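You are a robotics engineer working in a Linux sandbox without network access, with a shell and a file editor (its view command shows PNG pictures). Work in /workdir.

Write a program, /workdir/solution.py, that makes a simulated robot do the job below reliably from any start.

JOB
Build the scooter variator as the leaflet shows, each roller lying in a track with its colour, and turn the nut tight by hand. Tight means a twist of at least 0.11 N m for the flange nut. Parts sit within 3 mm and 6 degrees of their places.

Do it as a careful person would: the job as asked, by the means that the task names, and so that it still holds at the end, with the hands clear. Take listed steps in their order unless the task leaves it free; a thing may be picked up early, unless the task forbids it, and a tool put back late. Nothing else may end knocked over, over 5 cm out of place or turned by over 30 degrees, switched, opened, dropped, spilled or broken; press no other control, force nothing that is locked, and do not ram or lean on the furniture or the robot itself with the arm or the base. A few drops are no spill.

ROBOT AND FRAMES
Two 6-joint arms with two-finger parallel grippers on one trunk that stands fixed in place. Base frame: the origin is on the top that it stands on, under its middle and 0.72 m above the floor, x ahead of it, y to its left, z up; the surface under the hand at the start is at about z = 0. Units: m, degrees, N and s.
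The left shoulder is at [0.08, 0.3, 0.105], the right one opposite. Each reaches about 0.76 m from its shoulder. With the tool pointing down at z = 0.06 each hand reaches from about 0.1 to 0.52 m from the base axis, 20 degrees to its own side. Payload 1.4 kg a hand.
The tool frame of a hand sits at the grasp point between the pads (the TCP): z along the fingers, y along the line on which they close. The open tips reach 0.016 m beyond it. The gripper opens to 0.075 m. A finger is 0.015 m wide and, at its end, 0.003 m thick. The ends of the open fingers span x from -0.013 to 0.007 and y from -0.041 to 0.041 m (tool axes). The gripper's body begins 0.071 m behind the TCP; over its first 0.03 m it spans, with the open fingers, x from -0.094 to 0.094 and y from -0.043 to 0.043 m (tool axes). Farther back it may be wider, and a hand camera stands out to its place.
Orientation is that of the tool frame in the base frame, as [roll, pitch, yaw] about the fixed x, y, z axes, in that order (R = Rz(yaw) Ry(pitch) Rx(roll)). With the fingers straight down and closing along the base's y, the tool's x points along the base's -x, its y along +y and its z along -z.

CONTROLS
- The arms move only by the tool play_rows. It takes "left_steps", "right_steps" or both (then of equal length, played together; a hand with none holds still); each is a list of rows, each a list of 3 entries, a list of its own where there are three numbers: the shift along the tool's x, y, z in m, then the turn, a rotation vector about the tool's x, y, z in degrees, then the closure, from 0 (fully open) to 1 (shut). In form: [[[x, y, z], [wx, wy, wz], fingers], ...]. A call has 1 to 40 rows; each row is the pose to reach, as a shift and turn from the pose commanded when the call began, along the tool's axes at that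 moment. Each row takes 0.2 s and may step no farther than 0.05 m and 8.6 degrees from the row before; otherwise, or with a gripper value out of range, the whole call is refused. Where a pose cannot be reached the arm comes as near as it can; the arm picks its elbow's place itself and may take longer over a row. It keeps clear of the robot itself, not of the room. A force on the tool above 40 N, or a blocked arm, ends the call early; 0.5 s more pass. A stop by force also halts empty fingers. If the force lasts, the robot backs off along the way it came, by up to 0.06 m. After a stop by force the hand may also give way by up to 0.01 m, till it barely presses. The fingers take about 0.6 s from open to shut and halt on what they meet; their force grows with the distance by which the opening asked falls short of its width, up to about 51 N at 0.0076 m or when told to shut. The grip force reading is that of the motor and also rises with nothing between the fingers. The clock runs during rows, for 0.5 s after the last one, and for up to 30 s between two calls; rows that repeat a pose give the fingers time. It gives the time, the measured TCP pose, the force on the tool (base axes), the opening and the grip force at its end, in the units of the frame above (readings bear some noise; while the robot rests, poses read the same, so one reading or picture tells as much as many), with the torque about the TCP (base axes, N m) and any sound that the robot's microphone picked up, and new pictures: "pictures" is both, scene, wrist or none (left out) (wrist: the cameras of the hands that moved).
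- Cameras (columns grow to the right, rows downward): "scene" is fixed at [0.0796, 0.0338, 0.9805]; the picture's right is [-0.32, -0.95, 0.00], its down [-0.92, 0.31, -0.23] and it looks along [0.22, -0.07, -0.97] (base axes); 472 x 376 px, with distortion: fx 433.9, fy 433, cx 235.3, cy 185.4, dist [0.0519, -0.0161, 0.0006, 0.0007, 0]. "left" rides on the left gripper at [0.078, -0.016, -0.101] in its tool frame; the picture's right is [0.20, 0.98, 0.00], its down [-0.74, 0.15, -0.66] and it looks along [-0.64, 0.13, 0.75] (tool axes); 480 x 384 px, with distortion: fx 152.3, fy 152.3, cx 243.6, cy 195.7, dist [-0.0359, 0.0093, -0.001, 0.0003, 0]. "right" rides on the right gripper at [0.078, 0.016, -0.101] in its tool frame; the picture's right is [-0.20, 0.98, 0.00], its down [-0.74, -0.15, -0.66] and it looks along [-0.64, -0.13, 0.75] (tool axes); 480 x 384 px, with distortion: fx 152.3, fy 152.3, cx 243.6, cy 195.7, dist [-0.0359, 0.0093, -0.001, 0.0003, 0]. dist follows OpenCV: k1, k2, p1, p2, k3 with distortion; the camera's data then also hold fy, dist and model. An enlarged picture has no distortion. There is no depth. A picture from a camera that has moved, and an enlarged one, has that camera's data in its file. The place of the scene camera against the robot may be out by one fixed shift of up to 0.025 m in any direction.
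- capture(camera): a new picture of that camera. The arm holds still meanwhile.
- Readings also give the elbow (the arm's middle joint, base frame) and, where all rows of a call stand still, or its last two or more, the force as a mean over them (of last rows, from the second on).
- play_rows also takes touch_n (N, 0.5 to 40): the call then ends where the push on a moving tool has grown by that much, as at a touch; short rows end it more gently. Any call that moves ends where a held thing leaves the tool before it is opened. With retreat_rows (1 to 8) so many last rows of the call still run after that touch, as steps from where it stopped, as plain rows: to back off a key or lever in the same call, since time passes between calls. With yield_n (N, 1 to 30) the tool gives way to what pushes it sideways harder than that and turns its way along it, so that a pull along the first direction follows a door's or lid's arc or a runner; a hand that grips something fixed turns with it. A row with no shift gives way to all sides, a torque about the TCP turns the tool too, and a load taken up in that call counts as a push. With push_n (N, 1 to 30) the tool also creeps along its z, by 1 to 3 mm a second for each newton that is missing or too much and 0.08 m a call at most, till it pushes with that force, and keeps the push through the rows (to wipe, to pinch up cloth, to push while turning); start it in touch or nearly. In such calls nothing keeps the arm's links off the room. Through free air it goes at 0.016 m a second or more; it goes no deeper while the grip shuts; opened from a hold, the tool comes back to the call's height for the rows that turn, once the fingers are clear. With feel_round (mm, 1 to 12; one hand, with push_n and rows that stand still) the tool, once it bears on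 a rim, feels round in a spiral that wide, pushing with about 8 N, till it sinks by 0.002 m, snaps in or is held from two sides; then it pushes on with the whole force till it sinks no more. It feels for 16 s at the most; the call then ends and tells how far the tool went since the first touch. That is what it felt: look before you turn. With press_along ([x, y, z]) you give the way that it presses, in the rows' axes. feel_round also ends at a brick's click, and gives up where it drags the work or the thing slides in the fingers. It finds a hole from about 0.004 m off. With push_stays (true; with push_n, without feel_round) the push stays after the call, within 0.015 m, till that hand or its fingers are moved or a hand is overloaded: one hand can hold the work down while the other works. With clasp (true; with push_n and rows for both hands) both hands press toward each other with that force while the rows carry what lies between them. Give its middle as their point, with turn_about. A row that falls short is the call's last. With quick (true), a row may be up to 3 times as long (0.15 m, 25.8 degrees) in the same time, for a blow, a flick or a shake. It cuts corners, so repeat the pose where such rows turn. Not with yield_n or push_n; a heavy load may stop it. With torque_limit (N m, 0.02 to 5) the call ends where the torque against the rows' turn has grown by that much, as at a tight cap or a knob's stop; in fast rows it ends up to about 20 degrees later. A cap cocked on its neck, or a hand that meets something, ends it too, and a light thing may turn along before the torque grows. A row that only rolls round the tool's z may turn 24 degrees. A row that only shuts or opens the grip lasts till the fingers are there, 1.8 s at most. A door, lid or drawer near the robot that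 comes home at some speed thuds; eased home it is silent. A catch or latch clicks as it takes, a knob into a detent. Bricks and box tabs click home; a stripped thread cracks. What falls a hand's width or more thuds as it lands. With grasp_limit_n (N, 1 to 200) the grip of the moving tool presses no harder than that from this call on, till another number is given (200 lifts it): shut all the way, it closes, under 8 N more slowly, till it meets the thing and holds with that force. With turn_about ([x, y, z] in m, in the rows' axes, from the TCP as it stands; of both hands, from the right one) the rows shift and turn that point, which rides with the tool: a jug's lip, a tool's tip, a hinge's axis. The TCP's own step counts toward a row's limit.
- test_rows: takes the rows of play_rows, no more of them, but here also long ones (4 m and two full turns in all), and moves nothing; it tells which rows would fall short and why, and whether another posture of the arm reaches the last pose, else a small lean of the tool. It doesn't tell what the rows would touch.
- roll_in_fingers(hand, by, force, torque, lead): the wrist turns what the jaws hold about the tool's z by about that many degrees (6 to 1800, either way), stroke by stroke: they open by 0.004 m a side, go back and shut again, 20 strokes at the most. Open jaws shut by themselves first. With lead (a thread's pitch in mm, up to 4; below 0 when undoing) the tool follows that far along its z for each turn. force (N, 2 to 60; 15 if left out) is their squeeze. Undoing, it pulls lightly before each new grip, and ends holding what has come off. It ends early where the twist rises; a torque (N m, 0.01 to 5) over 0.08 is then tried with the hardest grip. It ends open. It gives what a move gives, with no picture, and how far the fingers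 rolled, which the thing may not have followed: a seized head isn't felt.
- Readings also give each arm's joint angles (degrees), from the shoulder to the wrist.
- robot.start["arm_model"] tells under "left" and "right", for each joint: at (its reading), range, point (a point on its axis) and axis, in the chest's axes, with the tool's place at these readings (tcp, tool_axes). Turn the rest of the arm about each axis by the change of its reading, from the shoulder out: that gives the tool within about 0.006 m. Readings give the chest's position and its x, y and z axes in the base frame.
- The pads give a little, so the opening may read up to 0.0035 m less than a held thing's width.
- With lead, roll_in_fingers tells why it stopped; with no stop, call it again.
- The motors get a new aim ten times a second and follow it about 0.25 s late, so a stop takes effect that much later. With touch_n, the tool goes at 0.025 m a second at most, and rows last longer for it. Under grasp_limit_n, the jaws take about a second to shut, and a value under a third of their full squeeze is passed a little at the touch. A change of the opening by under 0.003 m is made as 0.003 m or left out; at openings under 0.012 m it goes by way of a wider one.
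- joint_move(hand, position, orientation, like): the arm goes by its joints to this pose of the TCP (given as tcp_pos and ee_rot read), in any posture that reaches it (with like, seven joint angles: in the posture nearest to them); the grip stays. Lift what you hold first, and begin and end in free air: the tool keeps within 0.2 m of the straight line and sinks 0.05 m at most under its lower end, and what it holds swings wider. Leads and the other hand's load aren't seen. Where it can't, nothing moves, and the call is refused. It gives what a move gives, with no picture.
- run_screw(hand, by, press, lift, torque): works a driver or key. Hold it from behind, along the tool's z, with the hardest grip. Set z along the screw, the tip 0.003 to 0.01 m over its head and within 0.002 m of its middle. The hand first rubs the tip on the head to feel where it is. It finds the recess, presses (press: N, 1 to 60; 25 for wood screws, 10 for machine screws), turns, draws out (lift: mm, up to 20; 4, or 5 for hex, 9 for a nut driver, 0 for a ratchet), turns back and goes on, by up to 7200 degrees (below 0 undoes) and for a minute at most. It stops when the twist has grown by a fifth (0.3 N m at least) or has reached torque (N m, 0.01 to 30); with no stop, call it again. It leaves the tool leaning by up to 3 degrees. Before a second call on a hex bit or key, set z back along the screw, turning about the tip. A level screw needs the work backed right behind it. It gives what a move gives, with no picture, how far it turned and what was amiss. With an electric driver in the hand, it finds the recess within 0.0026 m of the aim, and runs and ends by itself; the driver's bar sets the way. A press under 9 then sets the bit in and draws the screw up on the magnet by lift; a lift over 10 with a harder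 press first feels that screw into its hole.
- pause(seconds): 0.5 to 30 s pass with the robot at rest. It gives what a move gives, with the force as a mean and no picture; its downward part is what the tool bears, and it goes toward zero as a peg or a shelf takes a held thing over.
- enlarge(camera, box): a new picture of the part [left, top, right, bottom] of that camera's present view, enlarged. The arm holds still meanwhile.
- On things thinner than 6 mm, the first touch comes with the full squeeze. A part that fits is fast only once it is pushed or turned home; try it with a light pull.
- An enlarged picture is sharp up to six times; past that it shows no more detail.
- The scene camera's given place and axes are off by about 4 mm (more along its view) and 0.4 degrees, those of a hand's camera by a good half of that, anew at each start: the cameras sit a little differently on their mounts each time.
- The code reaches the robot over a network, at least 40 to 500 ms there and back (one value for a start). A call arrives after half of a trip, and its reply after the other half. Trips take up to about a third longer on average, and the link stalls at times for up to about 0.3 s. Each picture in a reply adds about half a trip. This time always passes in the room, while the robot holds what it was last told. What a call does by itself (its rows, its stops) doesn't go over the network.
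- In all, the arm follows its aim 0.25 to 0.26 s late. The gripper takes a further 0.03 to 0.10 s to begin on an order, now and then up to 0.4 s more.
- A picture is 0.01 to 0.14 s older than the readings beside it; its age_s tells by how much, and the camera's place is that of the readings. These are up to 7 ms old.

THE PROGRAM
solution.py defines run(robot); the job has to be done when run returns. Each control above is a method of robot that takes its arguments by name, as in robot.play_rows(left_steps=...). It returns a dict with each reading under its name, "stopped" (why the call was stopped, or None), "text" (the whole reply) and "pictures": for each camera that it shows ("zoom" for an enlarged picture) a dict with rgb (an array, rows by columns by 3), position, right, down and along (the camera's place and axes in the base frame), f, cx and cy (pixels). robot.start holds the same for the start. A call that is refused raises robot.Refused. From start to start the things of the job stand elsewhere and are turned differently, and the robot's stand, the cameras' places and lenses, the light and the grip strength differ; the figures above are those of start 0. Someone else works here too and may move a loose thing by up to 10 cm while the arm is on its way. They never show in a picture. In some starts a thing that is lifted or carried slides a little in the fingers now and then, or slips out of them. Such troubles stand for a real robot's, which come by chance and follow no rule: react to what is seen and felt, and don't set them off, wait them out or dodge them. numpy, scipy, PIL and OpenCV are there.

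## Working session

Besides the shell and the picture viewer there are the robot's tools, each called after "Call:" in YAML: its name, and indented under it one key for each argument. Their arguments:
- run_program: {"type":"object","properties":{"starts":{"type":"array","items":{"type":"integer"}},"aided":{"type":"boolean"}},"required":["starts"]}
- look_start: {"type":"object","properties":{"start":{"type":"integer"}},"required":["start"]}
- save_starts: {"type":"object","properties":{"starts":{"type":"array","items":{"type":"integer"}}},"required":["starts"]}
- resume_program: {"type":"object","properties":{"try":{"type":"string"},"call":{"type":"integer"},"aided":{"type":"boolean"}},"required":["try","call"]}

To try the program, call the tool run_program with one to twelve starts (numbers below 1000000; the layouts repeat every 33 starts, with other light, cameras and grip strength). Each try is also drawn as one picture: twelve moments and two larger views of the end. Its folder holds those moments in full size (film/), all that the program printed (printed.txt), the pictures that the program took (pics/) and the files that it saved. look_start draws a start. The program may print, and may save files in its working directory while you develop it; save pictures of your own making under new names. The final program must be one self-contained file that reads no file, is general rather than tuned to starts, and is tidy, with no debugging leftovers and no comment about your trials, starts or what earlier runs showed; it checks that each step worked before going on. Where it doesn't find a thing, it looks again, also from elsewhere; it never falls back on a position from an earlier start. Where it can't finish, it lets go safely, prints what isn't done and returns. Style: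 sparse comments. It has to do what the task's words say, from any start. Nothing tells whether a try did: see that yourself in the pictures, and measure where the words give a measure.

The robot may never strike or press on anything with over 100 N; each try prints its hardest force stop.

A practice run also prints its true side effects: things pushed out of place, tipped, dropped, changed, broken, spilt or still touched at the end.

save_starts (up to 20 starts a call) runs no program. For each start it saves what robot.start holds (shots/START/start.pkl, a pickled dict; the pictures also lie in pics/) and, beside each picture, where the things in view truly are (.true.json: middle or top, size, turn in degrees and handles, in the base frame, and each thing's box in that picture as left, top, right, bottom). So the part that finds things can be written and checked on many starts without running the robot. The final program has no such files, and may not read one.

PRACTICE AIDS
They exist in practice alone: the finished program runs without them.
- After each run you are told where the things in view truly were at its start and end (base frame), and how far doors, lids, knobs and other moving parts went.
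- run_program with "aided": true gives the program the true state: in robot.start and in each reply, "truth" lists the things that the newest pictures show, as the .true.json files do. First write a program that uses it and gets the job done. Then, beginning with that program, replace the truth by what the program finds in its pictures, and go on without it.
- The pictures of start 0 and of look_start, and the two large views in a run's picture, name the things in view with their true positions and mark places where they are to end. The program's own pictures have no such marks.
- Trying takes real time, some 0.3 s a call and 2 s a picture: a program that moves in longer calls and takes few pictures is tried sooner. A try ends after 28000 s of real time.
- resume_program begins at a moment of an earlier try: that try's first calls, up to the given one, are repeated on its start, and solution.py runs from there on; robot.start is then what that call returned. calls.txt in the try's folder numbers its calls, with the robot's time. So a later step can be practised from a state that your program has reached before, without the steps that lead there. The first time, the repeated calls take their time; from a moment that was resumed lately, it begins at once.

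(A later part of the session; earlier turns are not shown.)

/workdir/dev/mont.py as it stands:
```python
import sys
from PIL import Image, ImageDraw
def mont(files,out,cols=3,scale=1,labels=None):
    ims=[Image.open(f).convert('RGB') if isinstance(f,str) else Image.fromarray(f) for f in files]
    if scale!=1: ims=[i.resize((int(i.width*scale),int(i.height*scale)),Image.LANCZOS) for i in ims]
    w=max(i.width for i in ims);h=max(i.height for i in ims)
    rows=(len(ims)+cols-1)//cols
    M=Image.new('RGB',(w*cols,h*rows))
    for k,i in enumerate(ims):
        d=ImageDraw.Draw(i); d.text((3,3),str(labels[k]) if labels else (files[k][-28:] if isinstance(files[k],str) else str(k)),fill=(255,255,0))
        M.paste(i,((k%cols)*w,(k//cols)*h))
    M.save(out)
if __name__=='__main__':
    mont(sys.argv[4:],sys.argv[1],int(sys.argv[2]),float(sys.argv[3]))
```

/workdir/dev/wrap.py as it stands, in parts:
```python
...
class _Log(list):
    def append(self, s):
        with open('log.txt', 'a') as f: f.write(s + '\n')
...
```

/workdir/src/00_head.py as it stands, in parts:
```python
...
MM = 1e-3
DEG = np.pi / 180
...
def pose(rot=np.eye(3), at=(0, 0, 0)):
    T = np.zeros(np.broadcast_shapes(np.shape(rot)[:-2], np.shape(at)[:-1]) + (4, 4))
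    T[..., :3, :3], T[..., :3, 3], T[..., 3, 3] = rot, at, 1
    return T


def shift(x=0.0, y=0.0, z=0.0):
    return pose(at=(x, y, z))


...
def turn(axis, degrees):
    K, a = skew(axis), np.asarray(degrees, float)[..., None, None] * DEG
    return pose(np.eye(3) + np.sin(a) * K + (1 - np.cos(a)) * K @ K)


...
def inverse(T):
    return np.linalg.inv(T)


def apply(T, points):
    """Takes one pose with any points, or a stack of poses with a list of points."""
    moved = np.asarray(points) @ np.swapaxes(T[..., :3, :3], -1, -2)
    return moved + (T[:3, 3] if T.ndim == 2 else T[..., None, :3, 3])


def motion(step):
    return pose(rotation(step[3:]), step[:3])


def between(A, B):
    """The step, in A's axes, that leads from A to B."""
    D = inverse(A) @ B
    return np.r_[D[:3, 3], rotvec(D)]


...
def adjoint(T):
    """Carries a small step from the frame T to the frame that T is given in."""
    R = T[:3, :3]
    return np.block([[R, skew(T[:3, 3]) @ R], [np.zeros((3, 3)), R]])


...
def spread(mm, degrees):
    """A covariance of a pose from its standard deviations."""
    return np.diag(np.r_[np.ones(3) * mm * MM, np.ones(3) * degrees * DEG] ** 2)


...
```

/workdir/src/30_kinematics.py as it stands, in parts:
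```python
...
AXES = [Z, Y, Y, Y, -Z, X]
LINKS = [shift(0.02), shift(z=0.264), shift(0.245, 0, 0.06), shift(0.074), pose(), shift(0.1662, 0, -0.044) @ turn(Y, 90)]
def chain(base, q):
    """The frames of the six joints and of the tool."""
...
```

```bash
cd /workdir && cat dev/lib.py dev/wrap.py exp/e7.py exp/e8.py dev/kerr2.py; cat runs/013_start0/printed.txt | head -50; ls runs/013_start0
```

```text
import glob,pickle,sys,json,os
sys.path.insert(0,'/workdir/dev')
from mont import mont
for _f in sorted(glob.glob('/workdir/src/*.py')): exec(compile(open(_f).read(),_f,'exec'))
np.set_printoptions(precision=3,suppress=True,linewidth=170)
def overlay(pic,items,scale=2,crop=None,flip=True,gamma=.7):
    im=cv2.resize(((pic.rgb/255).clip(0,1)**gamma*255).astype(np.uint8),None,fx=scale,fy=scale,interpolation=cv2.INTER_CUBIC)
    for it in items:
        shape,T=it[:2]; bl=it[2] if len(it)>2 else ()
        P,N=pic.outline(shape,T,bl)
        if not len(P): continue
        uv=pic.project(apply(T,P)); _,o,w=pic.match(shape,T,bl,1.5)
        for p,oo,ww in zip(uv,o,w):
            cv2.circle(im,tuple(np.round(((p+.5)*scale-.5)*16).astype(int)),20,(255,255,0) if ww>.1 and abs(oo)<1 else (255,0,255),-1,cv2.LINE_AA,4)
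    if crop is not None:
        c,h=crop; c=np.clip(np.array(c)*scale,h*scale,np.array(im.shape[1::-1])-h*scale).astype(int); h=int(h*scale); im=im[c[1]-h:c[1]+h,c[0]-h:c[0]+h]
    return np.ascontiguousarray(im[::-1,::-1]) if flip else im
def calibrate(build,p,free,obs,rounds=(4,3,2,2,1.5),fixedpose=False,sig=1.5):
    """obs: list of dict(pic,T,prior,cov,bl). Alternates pose fits with a Schur step on the sizes."""
    p=dict(p);p0=dict(p)
    for reach in rounds:
        counts=[]; orig=Shape._samples
        def rec(self,l):
            t=orig(self,l); counts.append(t); return t
        Shape._samples=rec; S=build(p); alt=[]
        for k in free:
            it=iter(counts); Shape._samples=lambda self,l: next(it); alt.append(build({**p,k:p[k]+.01}))
        Shape._samples=orig
        H=np.eye(len(free))/sig**2; g=np.array([p0[k]-p[k] for k in free])/sig**2; res=[]
        for o in obs:
            f=Fit([o['pic']],S,o['T'],o['prior'],o['cov'],o.get('bl',()),reach); o['T']=T=f.pose; o['fit']=f; pic=o['pic']
            P,N=pic.outline(S,T,o.get('bl',())); 
            if not len(P): continue
            J,off,w=pic.match(S,T,o.get('bl',()),reach); eye=inverse(T)[:3,3]; allP=S.edges(eye)[0]
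            from scipy.spatial import cKDTree
            idx=cKDTree(allP).query(P)[1]
            B=np.array([((a.edges(eye)[0][idx]-P)*J[:,:3]).sum(1)/.01 for a in alt]).T
            w=w/.5**2; A=J.T@(J*w[:,None])+np.linalg.inv(o['cov']); C=J.T@(B*w[:,None]); gp=J.T@(w*off)+np.linalg.inv(o['cov'])@between(T,o['prior'])
            H+=B.T@(B*w[:,None])-C.T@np.linalg.solve(A,C); g+=B.T@(w*off)-C.T@np.linalg.solve(A,gp); res.append(np.sqrt((w*off**2).sum()/(w.sum()+1e-9)))
        d=np.linalg.solve(H,g)
        for k,x in zip(free,d): p[k]=float(p[k]+x)
    sd=np.sqrt(np.diag(np.linalg.inv(H)))
    print('rms',np.mean(res).round(2),'share',np.round([o['fit'].share for o in obs],2))
    print(', '.join(f'{k}={p[k]:.2f}'+(f'(±{s:.1f})' if s>.15 else '') for k,s in zip(free,sd)))
    return p
def finger0(side):
    s=Shape(1)
    s.hull([[x,side*y,z] for x,y,z in [(7,0,16),(-4,0,16),(7,2.5,16),(-4,2.5,16),(7,0,-65),(-75,0,-65),(7,8,-8),(-25,8,-8)]])
    s.hull([[x,side*y,z] for x,y,z in [(7,0,-8),(-25,0,-8),(7,8,-8),(-25,8,-8),(7,0,-65),(-90,0,-65),(7,35,-65),(-90,35,-65)]])
    return s
def readT(r,h): return pose(Rotation.from_euler('xyz',r[h+'_ee_rot'],degrees=True).as_matrix(),r[h+'_tcp_pos'])


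# ======== development only
import pickle, time, os
np.set_printoptions(precision=2, suppress=True, linewidth=170)
_Fit = Fit.__init__
FITS = []
def _overlay(pic, shape, T, bl, label):
    P, N = pic.outline(shape, T, bl)
    im = ((pic.rgb / 255).clip(0, 1) ** .7 * 255).astype(np.uint8)
    if len(P):
        uv = pic.project(apply(T, P)); _, o, w = pic.match(shape, T, bl, 1.5)
        for p, oo, ww in zip(uv, o, w):
            cv2.circle(im, tuple(np.round(p * 16).astype(int)), 9, (255, 255, 0) if ww > .1 and abs(oo) < 1 else (255, 0, 255), -1, cv2.LINE_AA, 4)
    im = np.ascontiguousarray(im[::-1, ::-1]); cv2.putText(im, label, (3, 14), 0, .5, (255, 255, 255), 1)
    return im
def _init(self, pictures, shape, start, prior, covariance, blockers=(), reach=6):
    _Fit(self, pictures, shape, start, prior, covariance, blockers, reach)
    name = next((k.name for k in STOCK if k.shape is shape), 'fixture' if shape is FIXTURE else 'other')
    self.n = len(FITS); FITS.append(name)
    os.makedirs('fits', exist_ok=True)
    cv2.imwrite(f'fits/{self.n:03d}.jpg', _overlay(pictures[0], shape, self.pose, blockers, f'{self.n} {name} {self.share:.2f} {self.count}')[..., ::-1])
    LOG.append(f'fit {self.n} {name} share {self.share:.2f} n {self.count} moved {between(prior, self.pose) * np.r_[[1e3] * 3, [1 / DEG] * 3]}')
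Fit.__init__ = _init
class _Log(list):
    def append(self, s):
        with open('log.txt', 'a') as f: f.write(s + '\n')
LOG = _Log()
def dbg(*a): LOG.append(' '.join(str(x) for x in a))
def mmdeg(s): return np.asarray(s) * np.r_[[1e3] * 3, [1 / DEG] * 3]
def run(robot):
    t=time.time(); S=Survey(robot); S.begin(); F=S.fixture()
    dbg('RES fixture',F[:2,3]*1e3,heading(F[:3,0]),'leaflet',None if S.room.leaflet is None else (S.room.leaflet[:2,3]*1e3,heading(S.room.leaflet[:3,0])),'missing',[k.name for k in S.missing()],'time',time.time()-t,time.process_time())
    for p in S.room.loose: dbg('RES',p.kind.name,p.pose[:3,3]*1e3,round(heading(p.pose[:3,0])))
    for a in S.arms: dbg('RES',a.name,S.calibration.state[a.slot][:9],mmdeg(S.calibration.state[a.slot][9:15]),mmdeg(S.calibration.state[a.slot][15:]))
def run(robot):
    S=Survey(robot); data=[]; lf=S.learn_fixture
    def learn(eye,fit):
        if eye.name!='scene': data.append((eye.name,eye.q,eye.aim,fit.pose,fit.information))
        lf(eye,fit)
    S.learn_fixture=learn; S.take_stock=lambda:None; S.begin(); rng=np.random.default_rng(0); middle=apply(S.fixture(),.03*Z)
    for a in S.arms:
        q=S.viewpoints(a,middle,[.17,.2,.25,.32])
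        for i in rng.permutation(len(q))[:22]:
            S.travel(a,q[i]); S.sight_fixture(a,a.zoom(middle,.1))
    pickle.dump((data,[(a.base,a.mount) for a in S.arms],S.fixture(),S.calibration.state),open('log.pkl','wb'))
exec(open('/workdir/dev/base.py').read())
from scipy.optimize import least_squares
D=pickle.load(open('/workdir/dev/poses0.pkl','rb')); st=pickle.load(open('/workdir/shots/0/start.pkl','rb'))
K={h:Kin(st,h) for h in ('left','right')}
def mo(x): return pose(rv(x[3:]),x[:3])
for name,(so,ss,sb) in dict(off=(2,1e-3,1e-3),sag=(2,2,1e-3),base=(2,1e-3,1),both=(2,2,1)).items():
  def f(x,show=False):
    V=pose(np.eye(3),[.293+x[0]*.005,x[1]*.002,x[2]*.002]); out=[x]
    for h,q,T,C,S in D:
        y=x[3:24] if h=='left' else x[24:]; k=K[h]; qr=QR[id(T)]; _,Jc=k.fk(qr,True)
        lever=-(Jc[2,:]+np.cross(Jc[3:].T,T[:3,:3]@[-.044,0,-.12])[:,2])/.3
        dq=np.radians(y[:6]*so); dq[1:4]+=np.radians(y[6:9]*ss)*lever[1:4]
        B=pose(np.eye(3),k.pt[0])@mo(np.r_[y[15:18]*.003,np.radians(y[18:21])]*sb)@pose(np.eye(3),-k.pt[0])
        P=B@k.fk(qr+dq)@inv(T)@S@mo(np.r_[y[9:12]*.002,np.radians(y[12:15]*.25)])
        M=inv(T)@S; A=P@inv(M); Bm=V@C@inv(M); e=np.r_[(Bm-A)[:3,3]*1e3,np.degrees(lg(Bm[:3,:3]@A[:3,:3].T))]
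        if show: print(h[0],e.round(2))
        out.append(e/[.3,.3,.3,.1,.1,.1])
    return np.concatenate(out)
  QR={id(T):K[h].ik(T,q)[0] for h,q,T,C,S in D}
  r=least_squares(f,np.zeros(45)); x=r.x; e=f(x)[45:].reshape(-1,6)*[.3,.3,.3,.1,.1,.1]
  print(name,'cost',round(r.cost),'rms',e.std(0).round(2),'V',x[:3]*[5,2,2])
  for y in (x[3:24],x[24:]): print('  off',(y[:6]*so).round(2),'sag',(y[6:9]*ss).round(2),'cam',(y[9:12]*2).round(1),(y[12:15]*.25).round(2),'base',(y[15:18]*3*sb).round(1),(y[18:]*sb).round(2))
f(x,True)
calls.txt
film
film.png
fits
log.pkl
log.txt
pics
printed.txt
solution.py
```

View /workdir/start0/pics/000_scene.png

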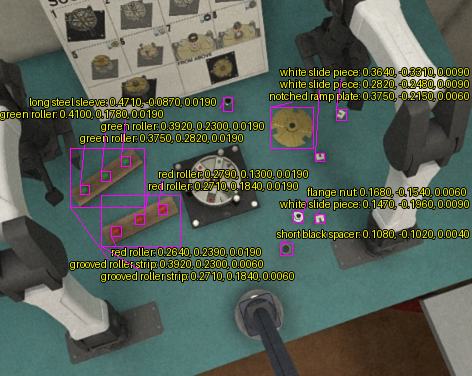

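```bash
cd /workdir && cat > dev/kerr3.py <<'EOF'
exec(open('/workdir/dev/lib.py').read())
from scipy.optimize import least_squares
def lever_all(q):
    fr=chain(pose(),q*[0,1,1,1,1,1])
    # gravity torques of a rough mass model about each joint axis
    masses=[(1,(0,0,.13),1.0),(2,(.12,0,.05),.9),(3,(.06,0,.02),.45),(4,(.0,0,0),.35),(6,(-.03,0,-.11),.75)]
    tau=np.zeros(6)
    for j in range(6):
        ax=fr[j][:3,:3]@AXES[j]; o=fr[j][:3,3]
        for k,c,m in masses:
            if k>=j: tau[j]+=ax@np.cross(apply(fr[k],np.array(c))-o,[0,0,-9.81*m])
    return tau
def lever_old(q):
    frames = chain(pose(), q * [0, 1, 1, 1, 1, 1])
    weight = (frames[5] @ shift(0.05))[..., 0, 3]
    return np.stack([weight - f[..., 0, 3] for f in frames[:6]], -1)/.3
def feats(name,q,aim):
    tau=lever_all(q)
    F=[]
    def e(j,v):
        a=np.zeros(6); a[j]=v; return a
    for n in name.split('+'):
        if n=='old': F+=[e(j,lever_old(q)[j]*1.5) for j in (1,2,3)]
        if n=='tau': F+=[e(j,tau[j]*s) for j,s in zip(range(1,6),(.3,.3,1,2,2))]
        if n=='tanh': F+=[e(j,np.tanh(tau[j]/.05)*.7) for j in (3,4,5)]
        if n=='lag': F+=[e(j,(aim-q)[j]*.5) for j in range(6)]
        if n=='slag': F+=[e(j,np.tanh((aim-q)[j]/.1)*.5) for j in range(6)]
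        if n=='gain': F+=[e(j,q[j]*.02) for j in range(6)]
        if n=='sin': F+=[e(j,f(q[j]*DEG)*1.) for j in range(6) for f in (np.sin,np.cos)]
        if n=='sin2': F+=[e(j,f(2*q[j]*DEG)*.5) for j in range(6) for f in (np.sin,np.cos)]
    return np.array(F).reshape(-1,6)
def chain2(base,q,le):
    T=base
    for i in range(6):
        T=T@turn(AXES[i],q[i])@LINKS[i]
        if le is not None and i<5: T=T@motion(le[i])
    return T
def fit(st,arm,name,show=False):
    data,bm,F,state=pickle.load(open(f'/workdir/runs/013_start{st}/log.pkl','rb'))
    base,mount=bm[0 if arm=='left' else 1]
    D=[d for d in data if d[0]==arm]; FE=[feats(name,d[1],d[2]) for d in D]; nf=len(FE[0]); links='links' in name
    W=[]
    for d in D:
        carry=adjoint(inverse(d[3])); w=d[4]@np.linalg.inv(np.eye(6)+carry@spread(.2,.05)@carry.T@d[4]); w=(w+w.T)/2
        ev,V=np.linalg.eigh(w); W.append((V*np.sqrt(ev.clip(0))).T)
    def f(x,raw=False):
        out=[x]; R=[]
        for d,fe,w in zip(D,FE,W):
            q=d[1]+x[:6]*2.5+x[18:18+nf]@fe
            le=x[18+nf:].reshape(5,6)*np.r_[[1*MM]*3,[.3*DEG]*3] if links else None
            C=chain2(base@motion(x[6:12]*np.r_[[10*MM]*3,[1*DEG]*3]),q,le)@mount@motion(x[12:18]*np.r_[[3*MM]*3,[.5*DEG]*3])
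            e=between(inverse(C)@F,d[3]); out.append(w@e); R.append(e*np.r_[[1e3]*3,[1/DEG]*3])
        return np.array(R) if raw else np.concatenate(out)
    r=least_squares(f,np.zeros(18+nf+30*links),method='lm'); R=f(r.x,True)
    ev=r.cost+.5*np.linalg.slogdet(r.jac.T@r.jac)[1]
    print(st,arm[0],name.ljust(20),'n',len(D),'cost',round(r.cost),'-logev',round(ev),'rms',R.std(0).round(2), (r.x[18:18+nf].round(2) if show else ''))
    return r.x,R,D
if __name__=='__main__':
  for name in sys.argv[1:]:
    for st in 0,13,19:
        for arm in 'left','right': fit(st,arm,name,True)
    print()
EOF
export OMP_NUM_THREADS=1; time python dev/kerr3.py old tau tau+tanh tau+lag tau+slag tau+gain
```

```text
0 l old                  n 18 cost 126 -logev 192 rms [0.69 0.74 0.48 0.13 0.12 0.12] [ 0.23 -0.25  1.18]
0 r old                  n 13 cost 99 -logev 162 rms [0.82 0.59 0.46 0.13 0.16 0.13] [ 0.15 -0.37  1.59]
13 l old                  n 18 cost 90 -logev 157 rms [0.44 0.51 0.3  0.09 0.11 0.14] [ 0.14 -0.14  1.43]
13 r old                  n 8 cost 53 -logev 110 rms [0.55 0.57 0.51 0.12 0.12 0.12] [ 0.44 -0.01  1.92]
19 l old                  n 26 cost 120 -logev 191 rms [0.53 0.64 0.25 0.1  0.11 0.1 ] [0.04 0.18 0.95]
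19 r old                  n 7 cost 56 -logev 112 rms [0.33 0.79 0.53 0.11 0.16 0.12] [ 0.38 -0.64  2.62]

0 l tau                  n 18 cost 101 -logev 171 rms [0.62 0.7  0.48 0.09 0.09 0.09] [ 0.29  0.25  0.75  1.   -1.69]
0 r tau                  n 13 cost 91 -logev 159 rms [0.86 0.58 0.51 0.13 0.16 0.12] [ 0.15  0.04  0.68  0.55 -0.22]
13 l tau                  n 18 cost 80 -logev 151 rms [0.48 0.5  0.3  0.09 0.1  0.12] [ 0.13 -0.12  0.74  0.37  0.74]
13 r tau                  n 8 cost 30 -logev 91 rms [0.51 0.45 0.41 0.09 0.08 0.07] [ 0.37  0.89  0.98  1.11 -0.18]
19 l tau                  n 26 cost 114 -logev 188 rms [0.51 0.66 0.26 0.09 0.09 0.1 ] [ 0.11  0.36  0.57  0.54 -0.74]
19 r tau                  n 7 cost 36 -logev 95 rms [0.38 0.67 0.53 0.09 0.11 0.05] [ 0.37 -0.35  1.44  1.16 -0.09]

0 l tau+tanh             n 18 cost 97 -logev 175 rms [0.59 0.74 0.46 0.08 0.09 0.09] [ 0.31  0.29  0.66  0.86  0.01  0.06  0.12 -0.36]
0 r tau+tanh             n 13 cost 89 -logev 163 rms [0.83 0.61 0.5  0.13 0.15 0.12] [ 0.16  0.12  0.61  0.24 -0.14  0.03  0.17 -0.02]
13 l tau+tanh             n 18 cost 77 -logev 155 rms [0.44 0.48 0.29 0.09 0.09 0.12] [ 0.15 -0.16  0.59  0.37  0.05  0.12  0.06  0.1 ]
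13 r tau+tanh             n 8 cost 30 -logev 97 rms [0.51 0.46 0.39 0.09 0.09 0.07] [ 0.37  0.83  0.87  1.29  0.03  0.05 -0.08 -0.05]
19 l tau+tanh             n 26 cost 108 -logev 191 rms [0.49 0.64 0.25 0.09 0.09 0.1 ] [ 0.11  0.34  0.45  0.33 -0.05  0.09  0.15 -0.14]
19 r tau+tanh             n 7 cost 25 -logev 89 rms [0.38 0.51 0.36 0.1  0.09 0.05] [ 0.34 -0.9  -0.13  0.27  0.    0.7   0.33  0.06]

0 l tau+lag              n 18 cost 92 -logev 175 rms [0.62 0.64 0.46 0.08 0.09 0.08] [ 0.28  0.15  0.75  0.87 -1.4  -0.34 -0.12  0.07  0.3  -0.09 -0.05]
0 r tau+lag              n 13 cost 80 -logev 158 rms [0.83 0.58 0.45 0.12 0.13 0.12] [ 0.18  0.16  0.76  0.49 -0.25  0.05 -0.17  0.2   0.02 -0.74 -0.04]
13 l tau+lag              n 18 cost 74 -logev 156 rms [0.44 0.46 0.32 0.08 0.1  0.12] [ 0.11 -0.21  0.68  0.27  0.89 -0.16  0.16  0.35  0.12 -0.13  0.19]
13 r tau+lag              n 8 cost 27 -logev 97 rms [0.42 0.43 0.38 0.09 0.07 0.07] [ 0.34  0.97  0.78  1.01 -0.14 -0.28 -0.09 -0.07 -0.69 -0.66 -0.24]
19 l tau+lag              n 26 cost 113 -logev 199 rms [0.5  0.66 0.25 0.09 0.09 0.1 ] [ 0.09  0.38  0.54  0.53 -0.49 -0.08  0.04  0.   -0.03  0.13  0.1 ]
19 r tau+lag              n 7 cost 25 -logev 92 rms [0.18 0.61 0.33 0.07 0.08 0.04] [ 0.26 -0.21  1.47  0.54 -0.29 -0.61  0.22  0.49  1.17 -0.91 -0.51]

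0 l tau+slag             n 18 cost 81 -logev 171 rms [0.53 0.6  0.46 0.08 0.09 0.07] [ 0.27  0.16  0.72  0.81 -1.31 -0.19 -0.12 -0.06  0.02 -0.04 -0.1 ]
0 r tau+slag             n 13 cost 83 -logev 169 rms [0.84 0.61 0.47 0.12 0.13 0.12] [ 0.16 -0.03  0.74  0.38 -0.13 -0.03 -0.09  0.   -0.05 -0.17  0.03]
13 l tau+slag             n 18 cost 75 -logev 165 rms [0.45 0.47 0.32 0.08 0.1  0.12] [ 0.12 -0.17  0.7   0.28  0.9  -0.02 -0.01  0.08  0.03 -0.02  0.06]
13 r tau+slag             n 8 cost 27 -logev 104 rms [0.47 0.4  0.36 0.09 0.08 0.07] [ 0.36  0.91  0.84  1.03 -0.28 -0.07 -0.1  -0.06 -0.09 -0.08 -0.09]
19 l tau+slag             n 26 cost 110 -logev 205 rms [0.5  0.65 0.25 0.09 0.09 0.09] [ 0.08  0.43  0.52  0.5  -0.6  -0.07  0.01 -0.01 -0.01  0.03 -0.05]
19 r tau+slag             n 7 cost 24 -logev 98 rms [0.17 0.56 0.38 0.07 0.05 0.06] [ 0.17  0.09  1.26  0.31 -0.5  -0.28  0.03  0.1   0.36 -0.32 -0.16]

0 l tau+gain             n 18 cost 91 -logev 174 rms [0.63 0.69 0.38 0.09 0.1  0.09] [-0.09  0.38  0.54  0.79 -1.33 -0.26  0.58  0.13 -0.14  0.04 -0.03]
0 r tau+gain             n 13 cost 86 -logev 165 rms [0.83 0.61 0.38 0.14 0.17 0.11] [-0.18  0.04  0.58  0.97 -0.04  0.03  0.66  0.12 -0.26  0.43 -0.01]
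13 l tau+gain             n 18 cost 75 -logev 158 rms [0.46 0.45 0.3  0.08 0.1  0.12] [-0.25 -0.08  0.75 -0.19  0.75 -0.09  0.76  0.08 -0.05 -0.57 -0.  ]
13 r tau+gain             n 8 cost 26 -logev 96 rms [0.51 0.47 0.26 0.09 0.08 0.08] [ 0.5   0.28  0.87  0.47  0.18 -0.24 -0.35  0.17 -0.24 -0.32 -0.  ]
19 l tau+gain             n 26 cost 102 -logev 190 rms [0.5  0.61 0.24 0.09 0.09 0.1 ] [-0.37  0.72  0.41  0.88 -0.14 -0.17  0.76  0.05 -0.02  0.48 -0.01]
19 r tau+gain             n 7 cost 27 -logev 96 rms [0.4  0.61 0.27 0.1  0.1  0.04] [ 0.28 -0.72  1.38  0.23  0.56 -0.22  0.27  0.52  0.22 -0.65  0.02]

real	0m19.958s
user	0m19.761s
sys	0m0.077s
```

```bash
cd /workdir && cut -c1-130 runs/013_start19/log.txt | head -90; cat dev/mont.py
```

```text
fit 0 other share 0.87 n 152 moved [ 2.41 -2.45 -1.18  0.2  -0.3   0.07]
fit 1 other share 0.97 n 195 moved [ 1.06 -0.25 -1.68  0.02 -0.16  0.07]
fit 2 other share 0.95 n 168 moved [-6.34  0.79  3.45 -0.24 -0.2   0.22]
fit 3 other share 0.98 n 207 moved [-1.3  -0.36  0.99  0.03 -0.2  -0.06]
fit 4 fixture share 0.80 n 1066 moved [ 8.96  7.97 -4.87 -0.41  0.04 -0.23]
fit 5 fixture share 0.80 n 1065 moved [ 7.14  9.67 -4.87 -0.41  0.03  4.77]
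fit 6 fixture share 0.80 n 1067 moved [ 9.77  7.3  -4.92 -0.4   0.06 -5.22]
fit 7 fixture share 0.64 n 869 moved [ 2.15 -7.8  -3.49  0.4   0.27  4.8 ]
fit 8 fixture share 0.65 n 873 moved [-7.21  2.6  -3.27  0.02 -0.49 -0.16]
fit 9 fixture share 0.49 n 651 moved [14.07 10.12 -5.95  0.21  0.64 -2.71]
fit 10 fixture share 0.72 n 1068 moved [ -9.78 -14.78  -1.91  -0.27   1.27   1.  ]
fit 11 fixture share 0.74 n 1004 moved [ 0.21  0.81 -3.01  0.59 -0.13  0.06]
fit 12 fixture share 0.76 n 952 moved [ 0.32 -2.72  0.81 -0.85  0.33 -0.26]
fit 13 fixture share 0.69 n 896 moved [ 0.76 -1.61  0.12 -0.17  0.1  -0.1 ]
fit 14 fixture share 0.71 n 982 moved [ 1.38  2.91 -0.57  0.33 -0.14  0.23]
fit 15 fixture share 0.69 n 983 moved [-0.79 -0.36  0.1  -0.15  0.05  0.05]
fit 16 fixture share 0.75 n 1072 moved [-1.13 -2.89  0.56 -0.43  0.   -0.15]
fit 17 fixture share 0.77 n 1049 moved [ 13.72 -18.63  -9.    -0.53   1.67  -4.  ]
fit 18 fixture share 0.76 n 970 moved [-14.39   2.69   3.46  -0.28   0.25   0.23]
fit 19 fixture share 0.69 n 867 moved [ 2.48 -2.11 -0.16 -0.29 -0.17 -0.08]
fit 20 fixture share 0.61 n 723 moved [-1.26 -2.05  0.71 -0.11  0.61 -0.25]
fit 21 fixture share 0.71 n 889 moved [ 0.91 -0.37 -0.1  -0.3  -0.28 -0.03]
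fit 22 fixture share 0.68 n 864 moved [-1.07  2.63  0.18  0.37  0.23  0.05]
fit 23 fixture share 0.74 n 902 moved [ 1.2  -0.9  -1.23 -0.02 -0.15 -0.07]
fit 24 fixture share 0.72 n 1035 moved [-1.08 -2.1   0.11 -0.28  0.04 -0.1 ]
fit 25 fixture share 0.66 n 777 moved [0.27 3.25 0.45 0.23 0.01 0.13]
fit 26 fixture share 0.71 n 909 moved [ 0.85 -0.45  0.21 -0.11 -0.07  0.1 ]
fit 27 fixture share 0.68 n 862 moved [-0.03 -1.47  0.41 -0.26 -0.11 -0.03]
fit 28 fixture share 0.66 n 872 moved [-0.31 -0.71 -0.71  0.01  0.11 -0.09]
fit 29 fixture share 0.69 n 774 moved [0.34 2.37 0.89 0.31 0.08 0.14]
fit 30 fixture share 0.75 n 1047 moved [-1.31 -1.35 -0.33 -0.12  0.15 -0.11]
fit 31 fixture share 0.69 n 828 moved [-0.14 -0.54 -0.1  -0.17 -0.1   0.06]
fit 32 fixture share 0.72 n 846 moved [ 0.53  0.61 -0.22 -0.08 -0.13 -0.11]
fit 33 fixture share 0.69 n 893 moved [ 1.14  0.26 -0.16 -0.03 -0.21  0.09]
fit 34 fixture share 0.68 n 829 moved [ 0.32 -1.24  0.1  -0.15 -0.04 -0.12]
fit 35 fixture share 0.71 n 900 moved [ 0.82 -0.76  0.05 -0.05 -0.08 -0.08]
fit 36 fixture share 0.69 n 878 moved [ 0.75  0.62 -0.01  0.08 -0.06  0.13]
fit 37 fixture share 0.69 n 875 moved [ 0.41 -1.11  0.04 -0.11 -0.18 -0.12]
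fit 38 fixture share 0.73 n 1012 moved [ 0.64 -0.07 -0.07  0.05 -0.11 -0.08]
fit 39 fixture share 0.73 n 907 moved [-0.24 -0.62  0.1  -0.05 -0.06 -0.16]
fit 40 fixture share 0.69 n 906 moved [ 2.36  1.25 -0.13  0.07 -0.33  0.07]
fit 41 fixture share 0.70 n 900 moved [ 0.67 -1.14 -0.2  -0.15 -0.03  0.09]
fit 42 fixture share 0.70 n 788 moved [ 0.5   0.8   0.33 -0.01 -0.26  0.09]
import sys
from PIL import Image, ImageDraw
def mont(files,out,cols=3,scale=1,labels=None):
    ims=[Image.open(f).convert('RGB') if isinstance(f,str) else Image.fromarray(f) for f in files]
    if scale!=1: ims=[i.resize((int(i.width*scale),int(i.height*scale)),Image.LANCZOS) for i in ims]
    w=max(i.width for i in ims);h=max(i.height for i in ims)
    rows=(len(ims)+cols-1)//cols
    M=Image.new('RGB',(w*cols,h*rows))
    for k,i in enumerate(ims):
        d=ImageDraw.Draw(i); d.text((3,3),str(labels[k]) if labels else (files[k][-28:] if isinstance(files[k],str) else str(k)),fill=(255,255,0))
        M.paste(i,((k%cols)*w,(k//cols)*h))
    M.save(out)
if __name__=='__main__':
    mont(sys.argv[4:],sys.argv[1],int(sys.argv[2]),float(sys.argv[3]))
```

```bash
cd /workdir && export OMP_NUM_THREADS=1; time python dev/kerr3.py tau+sin tau+sin2 tau+links | cut -c1-100; python - <<'EOF'
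exec(open('/workdir/dev/kerr3.py').read().replace("__name__=='__main__'","False"))
x,R,D=fit(19,'left','tau')
data,bm,F,state=pickle.load(open(f'/workdir/runs/013_start19/log.pkl','rb'))
for r,d in zip(R,D): print(d[1].round(0),(d[2]-d[1]).round(1),r.round(2), (d[3][:3,3]*1e3).round())
EOF
```

```text
0 l tau+sin              n 18 cost 82 -logev 170 rms [0.58 0.64 0.24 0.08 0.1  0.08] [ 0.11  0.34  0
0 r tau+sin              n 13 cost 76 -logev 160 rms [0.79 0.48 0.36 0.13 0.16 0.09] [ 0.02 -0.22  0
13 l tau+sin              n 18 cost 71 -logev 160 rms [0.42 0.43 0.32 0.07 0.09 0.12] [-0.1   0.06  
13 r tau+sin              n 8 cost 20 -logev 93 rms [0.4  0.39 0.15 0.08 0.07 0.05] [ 0.49  0.64  0.
19 l tau+sin              n 26 cost 101 -logev 195 rms [0.5  0.59 0.24 0.09 0.09 0.1 ] [-0.26  0.69 
19 r tau+sin              n 7 cost 25 -logev 96 rms [0.4  0.53 0.29 0.09 0.1  0.04] [ 0.32 -0.5   1.

0 l tau+sin2             n 18 cost 76 -logev 166 rms [0.57 0.6  0.22 0.08 0.09 0.08] [ 0.19  0.2   0
0 r tau+sin2             n 13 cost 66 -logev 152 rms [0.71 0.46 0.33 0.12 0.15 0.06] [ 0.24 -0.43  0
13 l tau+sin2             n 18 cost 70 -logev 159 rms [0.4  0.43 0.34 0.07 0.08 0.12] [-0.04  0.09  
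13 r tau+sin2             n 8 cost 18 -logev 92 rms [0.35 0.37 0.16 0.08 0.06 0.05] [ 0.43  0.81  0.
19 l tau+sin2             n 26 cost 100 -logev 197 rms [0.5  0.59 0.25 0.09 0.09 0.1 ] [-0.12  0.6  
19 r tau+sin2             n 7 cost 24 -logev 96 rms [0.4  0.49 0.3  0.09 0.11 0.03] [ 0.31 -0.39  1.

0 l tau+links            n 18 cost 89 -logev 173 rms [0.59 0.68 0.37 0.09 0.09 0.09] [ 0.26  0.42  0
0 r tau+links            n 13 cost 64 -logev 142 rms [0.73 0.46 0.28 0.1  0.13 0.09] [ 0.28  0.5   0
13 l tau+links            n 18 cost 68 -logev 151 rms [0.42 0.43 0.28 0.09 0.1  0.11] [ 0.14 -0.19  
13 r tau+links            n 8 cost 19 -logev 88 rms [0.33 0.35 0.27 0.08 0.06 0.05] [0.35 0.88 0.89 
19 l tau+links            n 26 cost 90 -logev 180 rms [0.45 0.53 0.24 0.08 0.09 0.09] [ 0.01  0.16  
19 r tau+links            n 7 cost 22 -logev 89 rms [0.2  0.51 0.3  0.08 0.07 0.03] [ 0.24 -0.33  1.

19 l tau                  n 26 cost 114 -logev 188 rms [0.51 0.66 0.26 0.09 0.09 0.1 ] 
[-38. -25.  15.  80.  -0.  -0.] [ 0.1  0.4 -0.2 -0.   0.   0.1] [-0.47  0.51  0.24  0.2  -0.06  0.12] [ -30. -130.  333.]
[ 12. -36.  45.  63.   8. 110.] [ 0.2 -0.2  0.3 -0.1  0.1  0.3] [-0.19  0.28 -0.31  0.01  0.14  0.07] [-17.  95. 392.]
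[ -47.   17.   -3.   72.   15. -109.] [-0.1  0.2 -0.3  0.3  0.  -0. ] [-0.57  0.09 -0.18  0.13 -0.04 -0.11] [ -2.  60. 307.]
[-60. -16.  37.  50.   5. -82.] [-0.3 -0.5  0.4 -0.2 -0.2 -0.1] [-0.64  0.06  0.   -0.02  0.16  0.02] [  1.  58. 305.]
[-34. -26.  42.  61. -20.  70.] [ 0.3 -0.2  0.2 -0.1 -0.1  0.4] [ 0.02  0.14 -0.25 -0.   -0.    0.06] [-15.  80. 316.]
[  3. -10.  22.  79.  -0. 102.] [ 0.3  0.2 -0.4  0.3  0.4  0.3] [ 0.35 -0.2  -0.5   0.03  0.1   0.07] [ -6. 101. 394.]
[-39. -10.  26.  73.  26. -43.] [-0.  -0.   0.   0.   0.2  0. ] [-0.14 -0.72 -0.15 -0.01 -0.04 -0.11] [ -5.  64. 313.]
[-44. -12.  23.  75.  25. -49.] [ 0.1 -0.2  0.3  0.1  0.2  0.2] [-0.17 -0.7   0.04 -0.05 -0.04 -0.08] [  8.  78. 333.]
[-40.   3.  22.  77.  -8.  38.] [ 0.  -0.  -0.2  0.2 -0.2  0. ] [ 0.09  1.08  0.22  0.08 -0.03  0.1 ] [  1.  56. 264.]
[-41.  -5.  30.  54.  23. -67.] [-0.3  0.1 -0.1 -0.   0.2 -0.1] [ 0.9   0.83  0.3   0.05 -0.11  0.16] [  7.  59. 266.]
[-25. -20.  36.  80.  20.  15.] [ 0.3 -0.3  0.4  0.  -0.2  0.3] [ 0.2  -0.25 -0.04 -0.07 -0.03 -0.04] [ 10.  73. 329.]
[-59. -25.  40.  59.  12. -61.] [-0.2 -0.3  0.2 -0.1 -0.3 -0.3] [-0.26 -0.06 -0.21 -0.03  0.07 -0.02] [ 10.  75. 330.]
[-43.   4.  21.  80.  -3.  15.] [ 0.   0.2 -0.2  0.4 -0.2  0.1] [-0.13  1.51  0.69  0.29  0.17  0.15] [  1.  56. 264.]
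[-51. -12.  24.  63.  21. -77.] [-0.1  0.1 -0.1  0.   0.  -0.1] [-0.72 -0.27 -0.07 -0.06  0.06 -0.03] [  7.  79. 333.]
[-34.   2.  23.  75.  24. -15.] [ 0.3  0.3 -0.2  0.2  0.2  0.1] [ 0.03  0.47 -0.15  0.04 -0.02  0.04] [  8.  61. 266.]
[-37.   2.  23.  73. -12.  62.] [-0.3 -0.1  0.  -0.1 -0.2 -0. ] [-0.6  -0.19 -0.09 -0.11  0.02 -0.07] [ -2.  58. 266.]
[-13.  -9.  29.  71.   0.  86.] [ 0.4 -0.  -0.1  0.3  0.2  0.5] [ 0.63  0.01  0.09 -0.05 -0.12  0.08] [ -1.  72. 327.]
[-43. -28.  41.  70.  19. -25.] [ 0.   0.   0.1 -0.1  0.2 -0.2] [ 0.57 -0.27  0.12 -0.07 -0.05 -0.1 ] [  9.  74. 330.]
[-65. -14.  32.  72.   1. -46.] [-0.1  0.2 -0.3  0.4 -0.1  0. ] [ 0.37 -0.81  0.07 -0.05 -0.05 -0.08] [  0.  72. 329.]
[-20. -19.  36.  74.   1.  59.] [ 0.1 -0.2  0.2  0.1 -0.1 -0. ] [0.33 0.37 0.15 0.05 0.02 0.12] [  0.  70. 328.]
[-35. -25.  39.  77.   1.  24.] [-0.4  0.2 -0.1  0.2 -0.2 -0.5] [ 0.03 -1.27  0.11 -0.12 -0.11 -0.13] [ -1.  72. 330.]
[-35. -28.  41.  65. -20.  69.] [ 0.3 -0.1  0.1 -0.1 -0.2  0.4] [-0.71 -1.35  0.08 -0.12 -0.02 -0.16] [-10.  76. 330.]
[-54. -23.  38.  76.   1. -15.] [ 0.  -0.  -0.  -0.1  0.4  0.1] [-0.53 -0.8   0.15 -0.06 -0.03 -0.17] [ -2.  72. 329.]
[-52. -22.  37.  79. -23.  29.] [ 0.2 -0.1 -0.2  0.3 -0.1  0.3] [ 0.84  0.13 -0.51 -0.04 -0.17  0.06] [ -8.  75. 330.]
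[-38.  -2.  27.  65.  26. -41.] [ 0.2 -0.  -0.2 -0.1  0.1 -0.3] [ 1.06 -0.11 -0.19 -0.01 -0.06  0.08] [  6.  63. 266.]
[-46.   7.  18.  81.   3.  -6.] [-0.4 -0.  -0.1 -0.  -0.2  0.1] [ 0.42  0.53  0.31  0.06 -0.23  0.09] [ -1.  59. 265.]
real	0m16.220s
user	0m16.050s
sys	0m0.097s
```

```bash
cd /workdir && python - <<'EOF'
import re
s=open('dev/kerr3.py').read()
s=s.replace("        if n=='tanh'","""        if n.startswith('one'):
            fr=chain(pose(),q); c=apply(fr[6],np.array([{'one':-.03,'oneb':-.044,'onec':-.015}[n],0,-.12]))
            F+=[e(j,(fr[j][:3,:3]@AXES[j])@np.cross(c-fr[j][:3,3],-Z)*s) for j,s in zip(range(1,6),(3,3,10,10,10))]
        if n=='tanh'""")
open('dev/kerr3.py','w').write(s)
EOF
export OMP_NUM_THREADS=1; python dev/kerr3.py one oneb onec | cut -c1-130; cat exp/e5.py exp/e6.py; python - <<'EOF'
import json,glob
print(json.dumps(json.load(open(sorted(glob.glob('/workdir/shots/0/pics/*scene.true.json'))[0])))[:1500])
EOF
```

```text
0 l one                  n 18 cost 109 -logev 177 rms [0.65 0.71 0.5  0.09 0.1  0.1 ] [ 0.67 -0.35  0.91  1.44 -1.78]
0 r one                  n 13 cost 92 -logev 158 rms [0.87 0.59 0.5  0.14 0.15 0.11] [ 0.38 -0.59  0.94  0.84 -0.2 ]
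13 l one                  n 18 cost 80 -logev 149 rms [0.47 0.51 0.29 0.09 0.1  0.12] [ 0.34 -0.39  0.92  0.7   0.71]
13 r one                  n 8 cost 38 -logev 96 rms [0.54 0.45 0.57 0.1  0.08 0.07] [0.93 0.09 1.15 1.59 0.13]
19 l one                  n 26 cost 119 -logev 191 rms [0.52 0.67 0.25 0.09 0.1  0.1 ] [ 0.2   0.26  0.63  0.83 -0.84]
19 r one                  n 7 cost 40 -logev 98 rms [0.33 0.73 0.56 0.1  0.11 0.05] [ 0.92 -1.24  1.73  1.75  0.06]

0 l oneb                 n 18 cost 112 -logev 179 rms [0.67 0.71 0.49 0.1  0.1  0.11] [ 0.61 -0.36  0.84  1.2   0.  ]
0 r oneb                 n 13 cost 95 -logev 159 rms [0.86 0.59 0.5  0.14 0.15 0.12] [ 0.37 -0.57  0.94  0.76  0.  ]
13 l oneb                 n 18 cost 85 -logev 153 rms [0.48 0.52 0.3  0.08 0.1  0.13] [ 0.38 -0.2   0.88  0.85  0.  ]
13 r oneb                 n 8 cost 38 -logev 96 rms [0.52 0.47 0.56 0.1  0.07 0.08] [1.06 0.2  1.27 1.89 0.  ]
19 l oneb                 n 26 cost 117 -logev 188 rms [0.52 0.66 0.24 0.1  0.1  0.1 ] [0.2  0.32 0.61 0.59 0.  ]
19 r oneb                 n 7 cost 41 -logev 97 rms [0.34 0.72 0.56 0.1  0.11 0.06] [ 1.   -1.14  1.84  2.05  0.  ]

0 l onec                 n 18 cost 107 -logev 176 rms [0.64 0.72 0.5  0.09 0.09 0.09] [ 0.67 -0.37  0.93  1.41 -1.48]
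0 r onec                 n 13 cost 91 -logev 157 rms [0.86 0.59 0.5  0.14 0.15 0.11] [ 0.41 -0.6   0.96  0.91 -0.49]
13 l onec                 n 18 cost 77 -logev 147 rms [0.46 0.5  0.27 0.09 0.1  0.12] [ 0.33 -0.49  0.94  0.72  0.28]
13 r onec                 n 8 cost 39 -logev 98 rms [0.57 0.45 0.58 0.1  0.09 0.06] [ 0.86 -0.01  1.09  1.43 -0.17]
19 l onec                 n 26 cost 120 -logev 194 rms [0.53 0.67 0.25 0.1  0.09 0.1 ] [ 0.17  0.21  0.62  0.83 -0.7 ]
19 r onec                 n 7 cost 41 -logev 99 rms [0.32 0.75 0.55 0.1  0.11 0.05] [ 0.86 -1.29  1.64  1.56 -0.21]

import pickle
def run(robot):
    C=Calibration(); A=Arm(robot,'right',C); A.anchor(); log=[]
    def go(q,n):
        r=A.play(np.linspace(A.aim,q,n+1)[1:]); log.append((A.aim,A.q,r['right_wrist_force'],r['clock']))
    q0=solve(A.base,shift(.33,-.25,.1)@turn(Z,30)@turn(Y,180)); go(q0,10)
    for k in range(3): go(q0,1)
    for d in [.15]*8+[-.15]*14+[.15]*14+[-.5]*4+[.5]*4+[-.05]*20: go(A.aim+d,1)
    for rep in range(3):
        go(q0+np.random.default_rng(rep).normal(size=6)*2,3)
        r=A.play(np.array([q0+a*(-1)**i for i,a in enumerate([1,.8,.6,.45,.3,.15,0])])); log.append((A.aim,A.q,r['right_wrist_force'],r['clock']))
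    for r in (.2,.3,.4):
        q0=solve(A.base,shift(.06+r,-.3,.1)@turn(Z,60)@turn(Y,180)); go(q0,15); go(q0+2,3); go(q0,3); go(q0-2,3); go(q0,3)
    for a,q,f,c in log: print(np.round(a-log[0][0],2),np.round(a-q,2),f,c)
    pickle.dump(log,open('log.pkl','wb'))
import pickle
def run(robot):
    C=Calibration(); A=Arm(robot,'right',C); A.anchor(); log=[]; rng=np.random.default_rng(0); tip=np.array([0,0,.025])
    now=lambda:chain(A.base,A.q)[-1]; cmd=lambda:chain(A.base,A.aim)[-1]
    def line(T,n):
        c=cmd(); s=between(c,T); A.play([solve(A.base,c@motion(s*t)) for t in np.arange(1,n+1)/n])
    for gain in (1,.6):
      for k in range(10):
        G=shift(.06,-.3)@turn(Z,rng.uniform(-10,10))@shift(.37,0,.09)@turn(Z,rng.uniform(-90,90))@turn(Y,180)
        A.play([solve(A.base,shift(z=.02)@G)]); line(G,4); es=[]
        for i in range(14):
            e=apply(G,tip)-apply(now(),tip); es.append(e*1e3)
            if norm(e[:2])<.4*MM: break
            line(shift(*(gain*e*[1,1,.5]))@cmd(),1)
        ds=[]
        for j in range(3):
            line(shift(z=-.004)@cmd(),2); ds.append((apply(G,tip)-apply(now(),tip))*1e3+[0,0,-4*(j+1)])
        log.append((gain,np.array(es),np.array(ds),between(G,now())[3:]/DEG))
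    pickle.dump(log,open('log.pkl','wb'))
{"time_s": 0.0, "things": [{"name": "long steel sleeve", "centre": [0.471, -0.087, 0.019], "size": [0.021, 0.021, 0.039], "yaw": -13.0, "tilt": 0, "foot_top_z": [0.0, 0.039], "box": [223, 97, 232, 111]}, {"name": "red roller", "centre": [0.264, 0.239, 0.019], "size": [0.018, 0.018, 0.014], "yaw": -172.0, "tilt": 90, "foot_top_z": [0.01, 0.028], "box": [111, 226, 121, 236]}, {"name": "red roller", "centre": [0.271, 0.184, 0.019], "size": [0.018, 0.018, 0.014], "yaw": -172.0, "tilt": 90, "foot_top_z": [0.01, 0.028], "box": [135, 214, 144, 224]}, {"name": "red roller", "centre": [0.279, 0.13, 0.019], "size": [0.018, 0.018, 0.014], "yaw": -172.0, "tilt": 90, "foot_top_z": [0.01, 0.028], "box": [158, 204, 167, 214]}, {"name": "green roller", "centre": [0.375, 0.282, 0.019], "size": [0.018, 0.018, 0.014], "yaw": -161.0, "tilt": 90, "foot_top_z": [0.01, 0.028], "box": [80, 185, 89, 194]}, {"name": "green roller", "centre": [0.392, 0.23, 0.019], "size": [0.018, 0.018, 0.014], "yaw": -161.0, "tilt": 90, "foot_top_z": [0.01, 0.028], "box": [101, 171, 110, 181]}, {"name": "green roller", "centre": [0.41, 0.178, 0.019], "size": [0.018, 0.018, 0.014], "yaw": -161.0, "tilt": 90, "foot_top_z": [0.01, 0.028], "box": [121, 156, 130, 166]}, {"name": "notched ramp plate", "centre": [0.375, -0.215, 0.006], "size": [0.099, 0.101, 0.011], "yaw": -62.0, "tilt": 0, "foot_top_z": [0.0, 0.011], "box": [270, 107, 313, 148]}, {"name": "white slide piece", "centre": [0.147, -0.196, 0.009], "size": [0.014
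```

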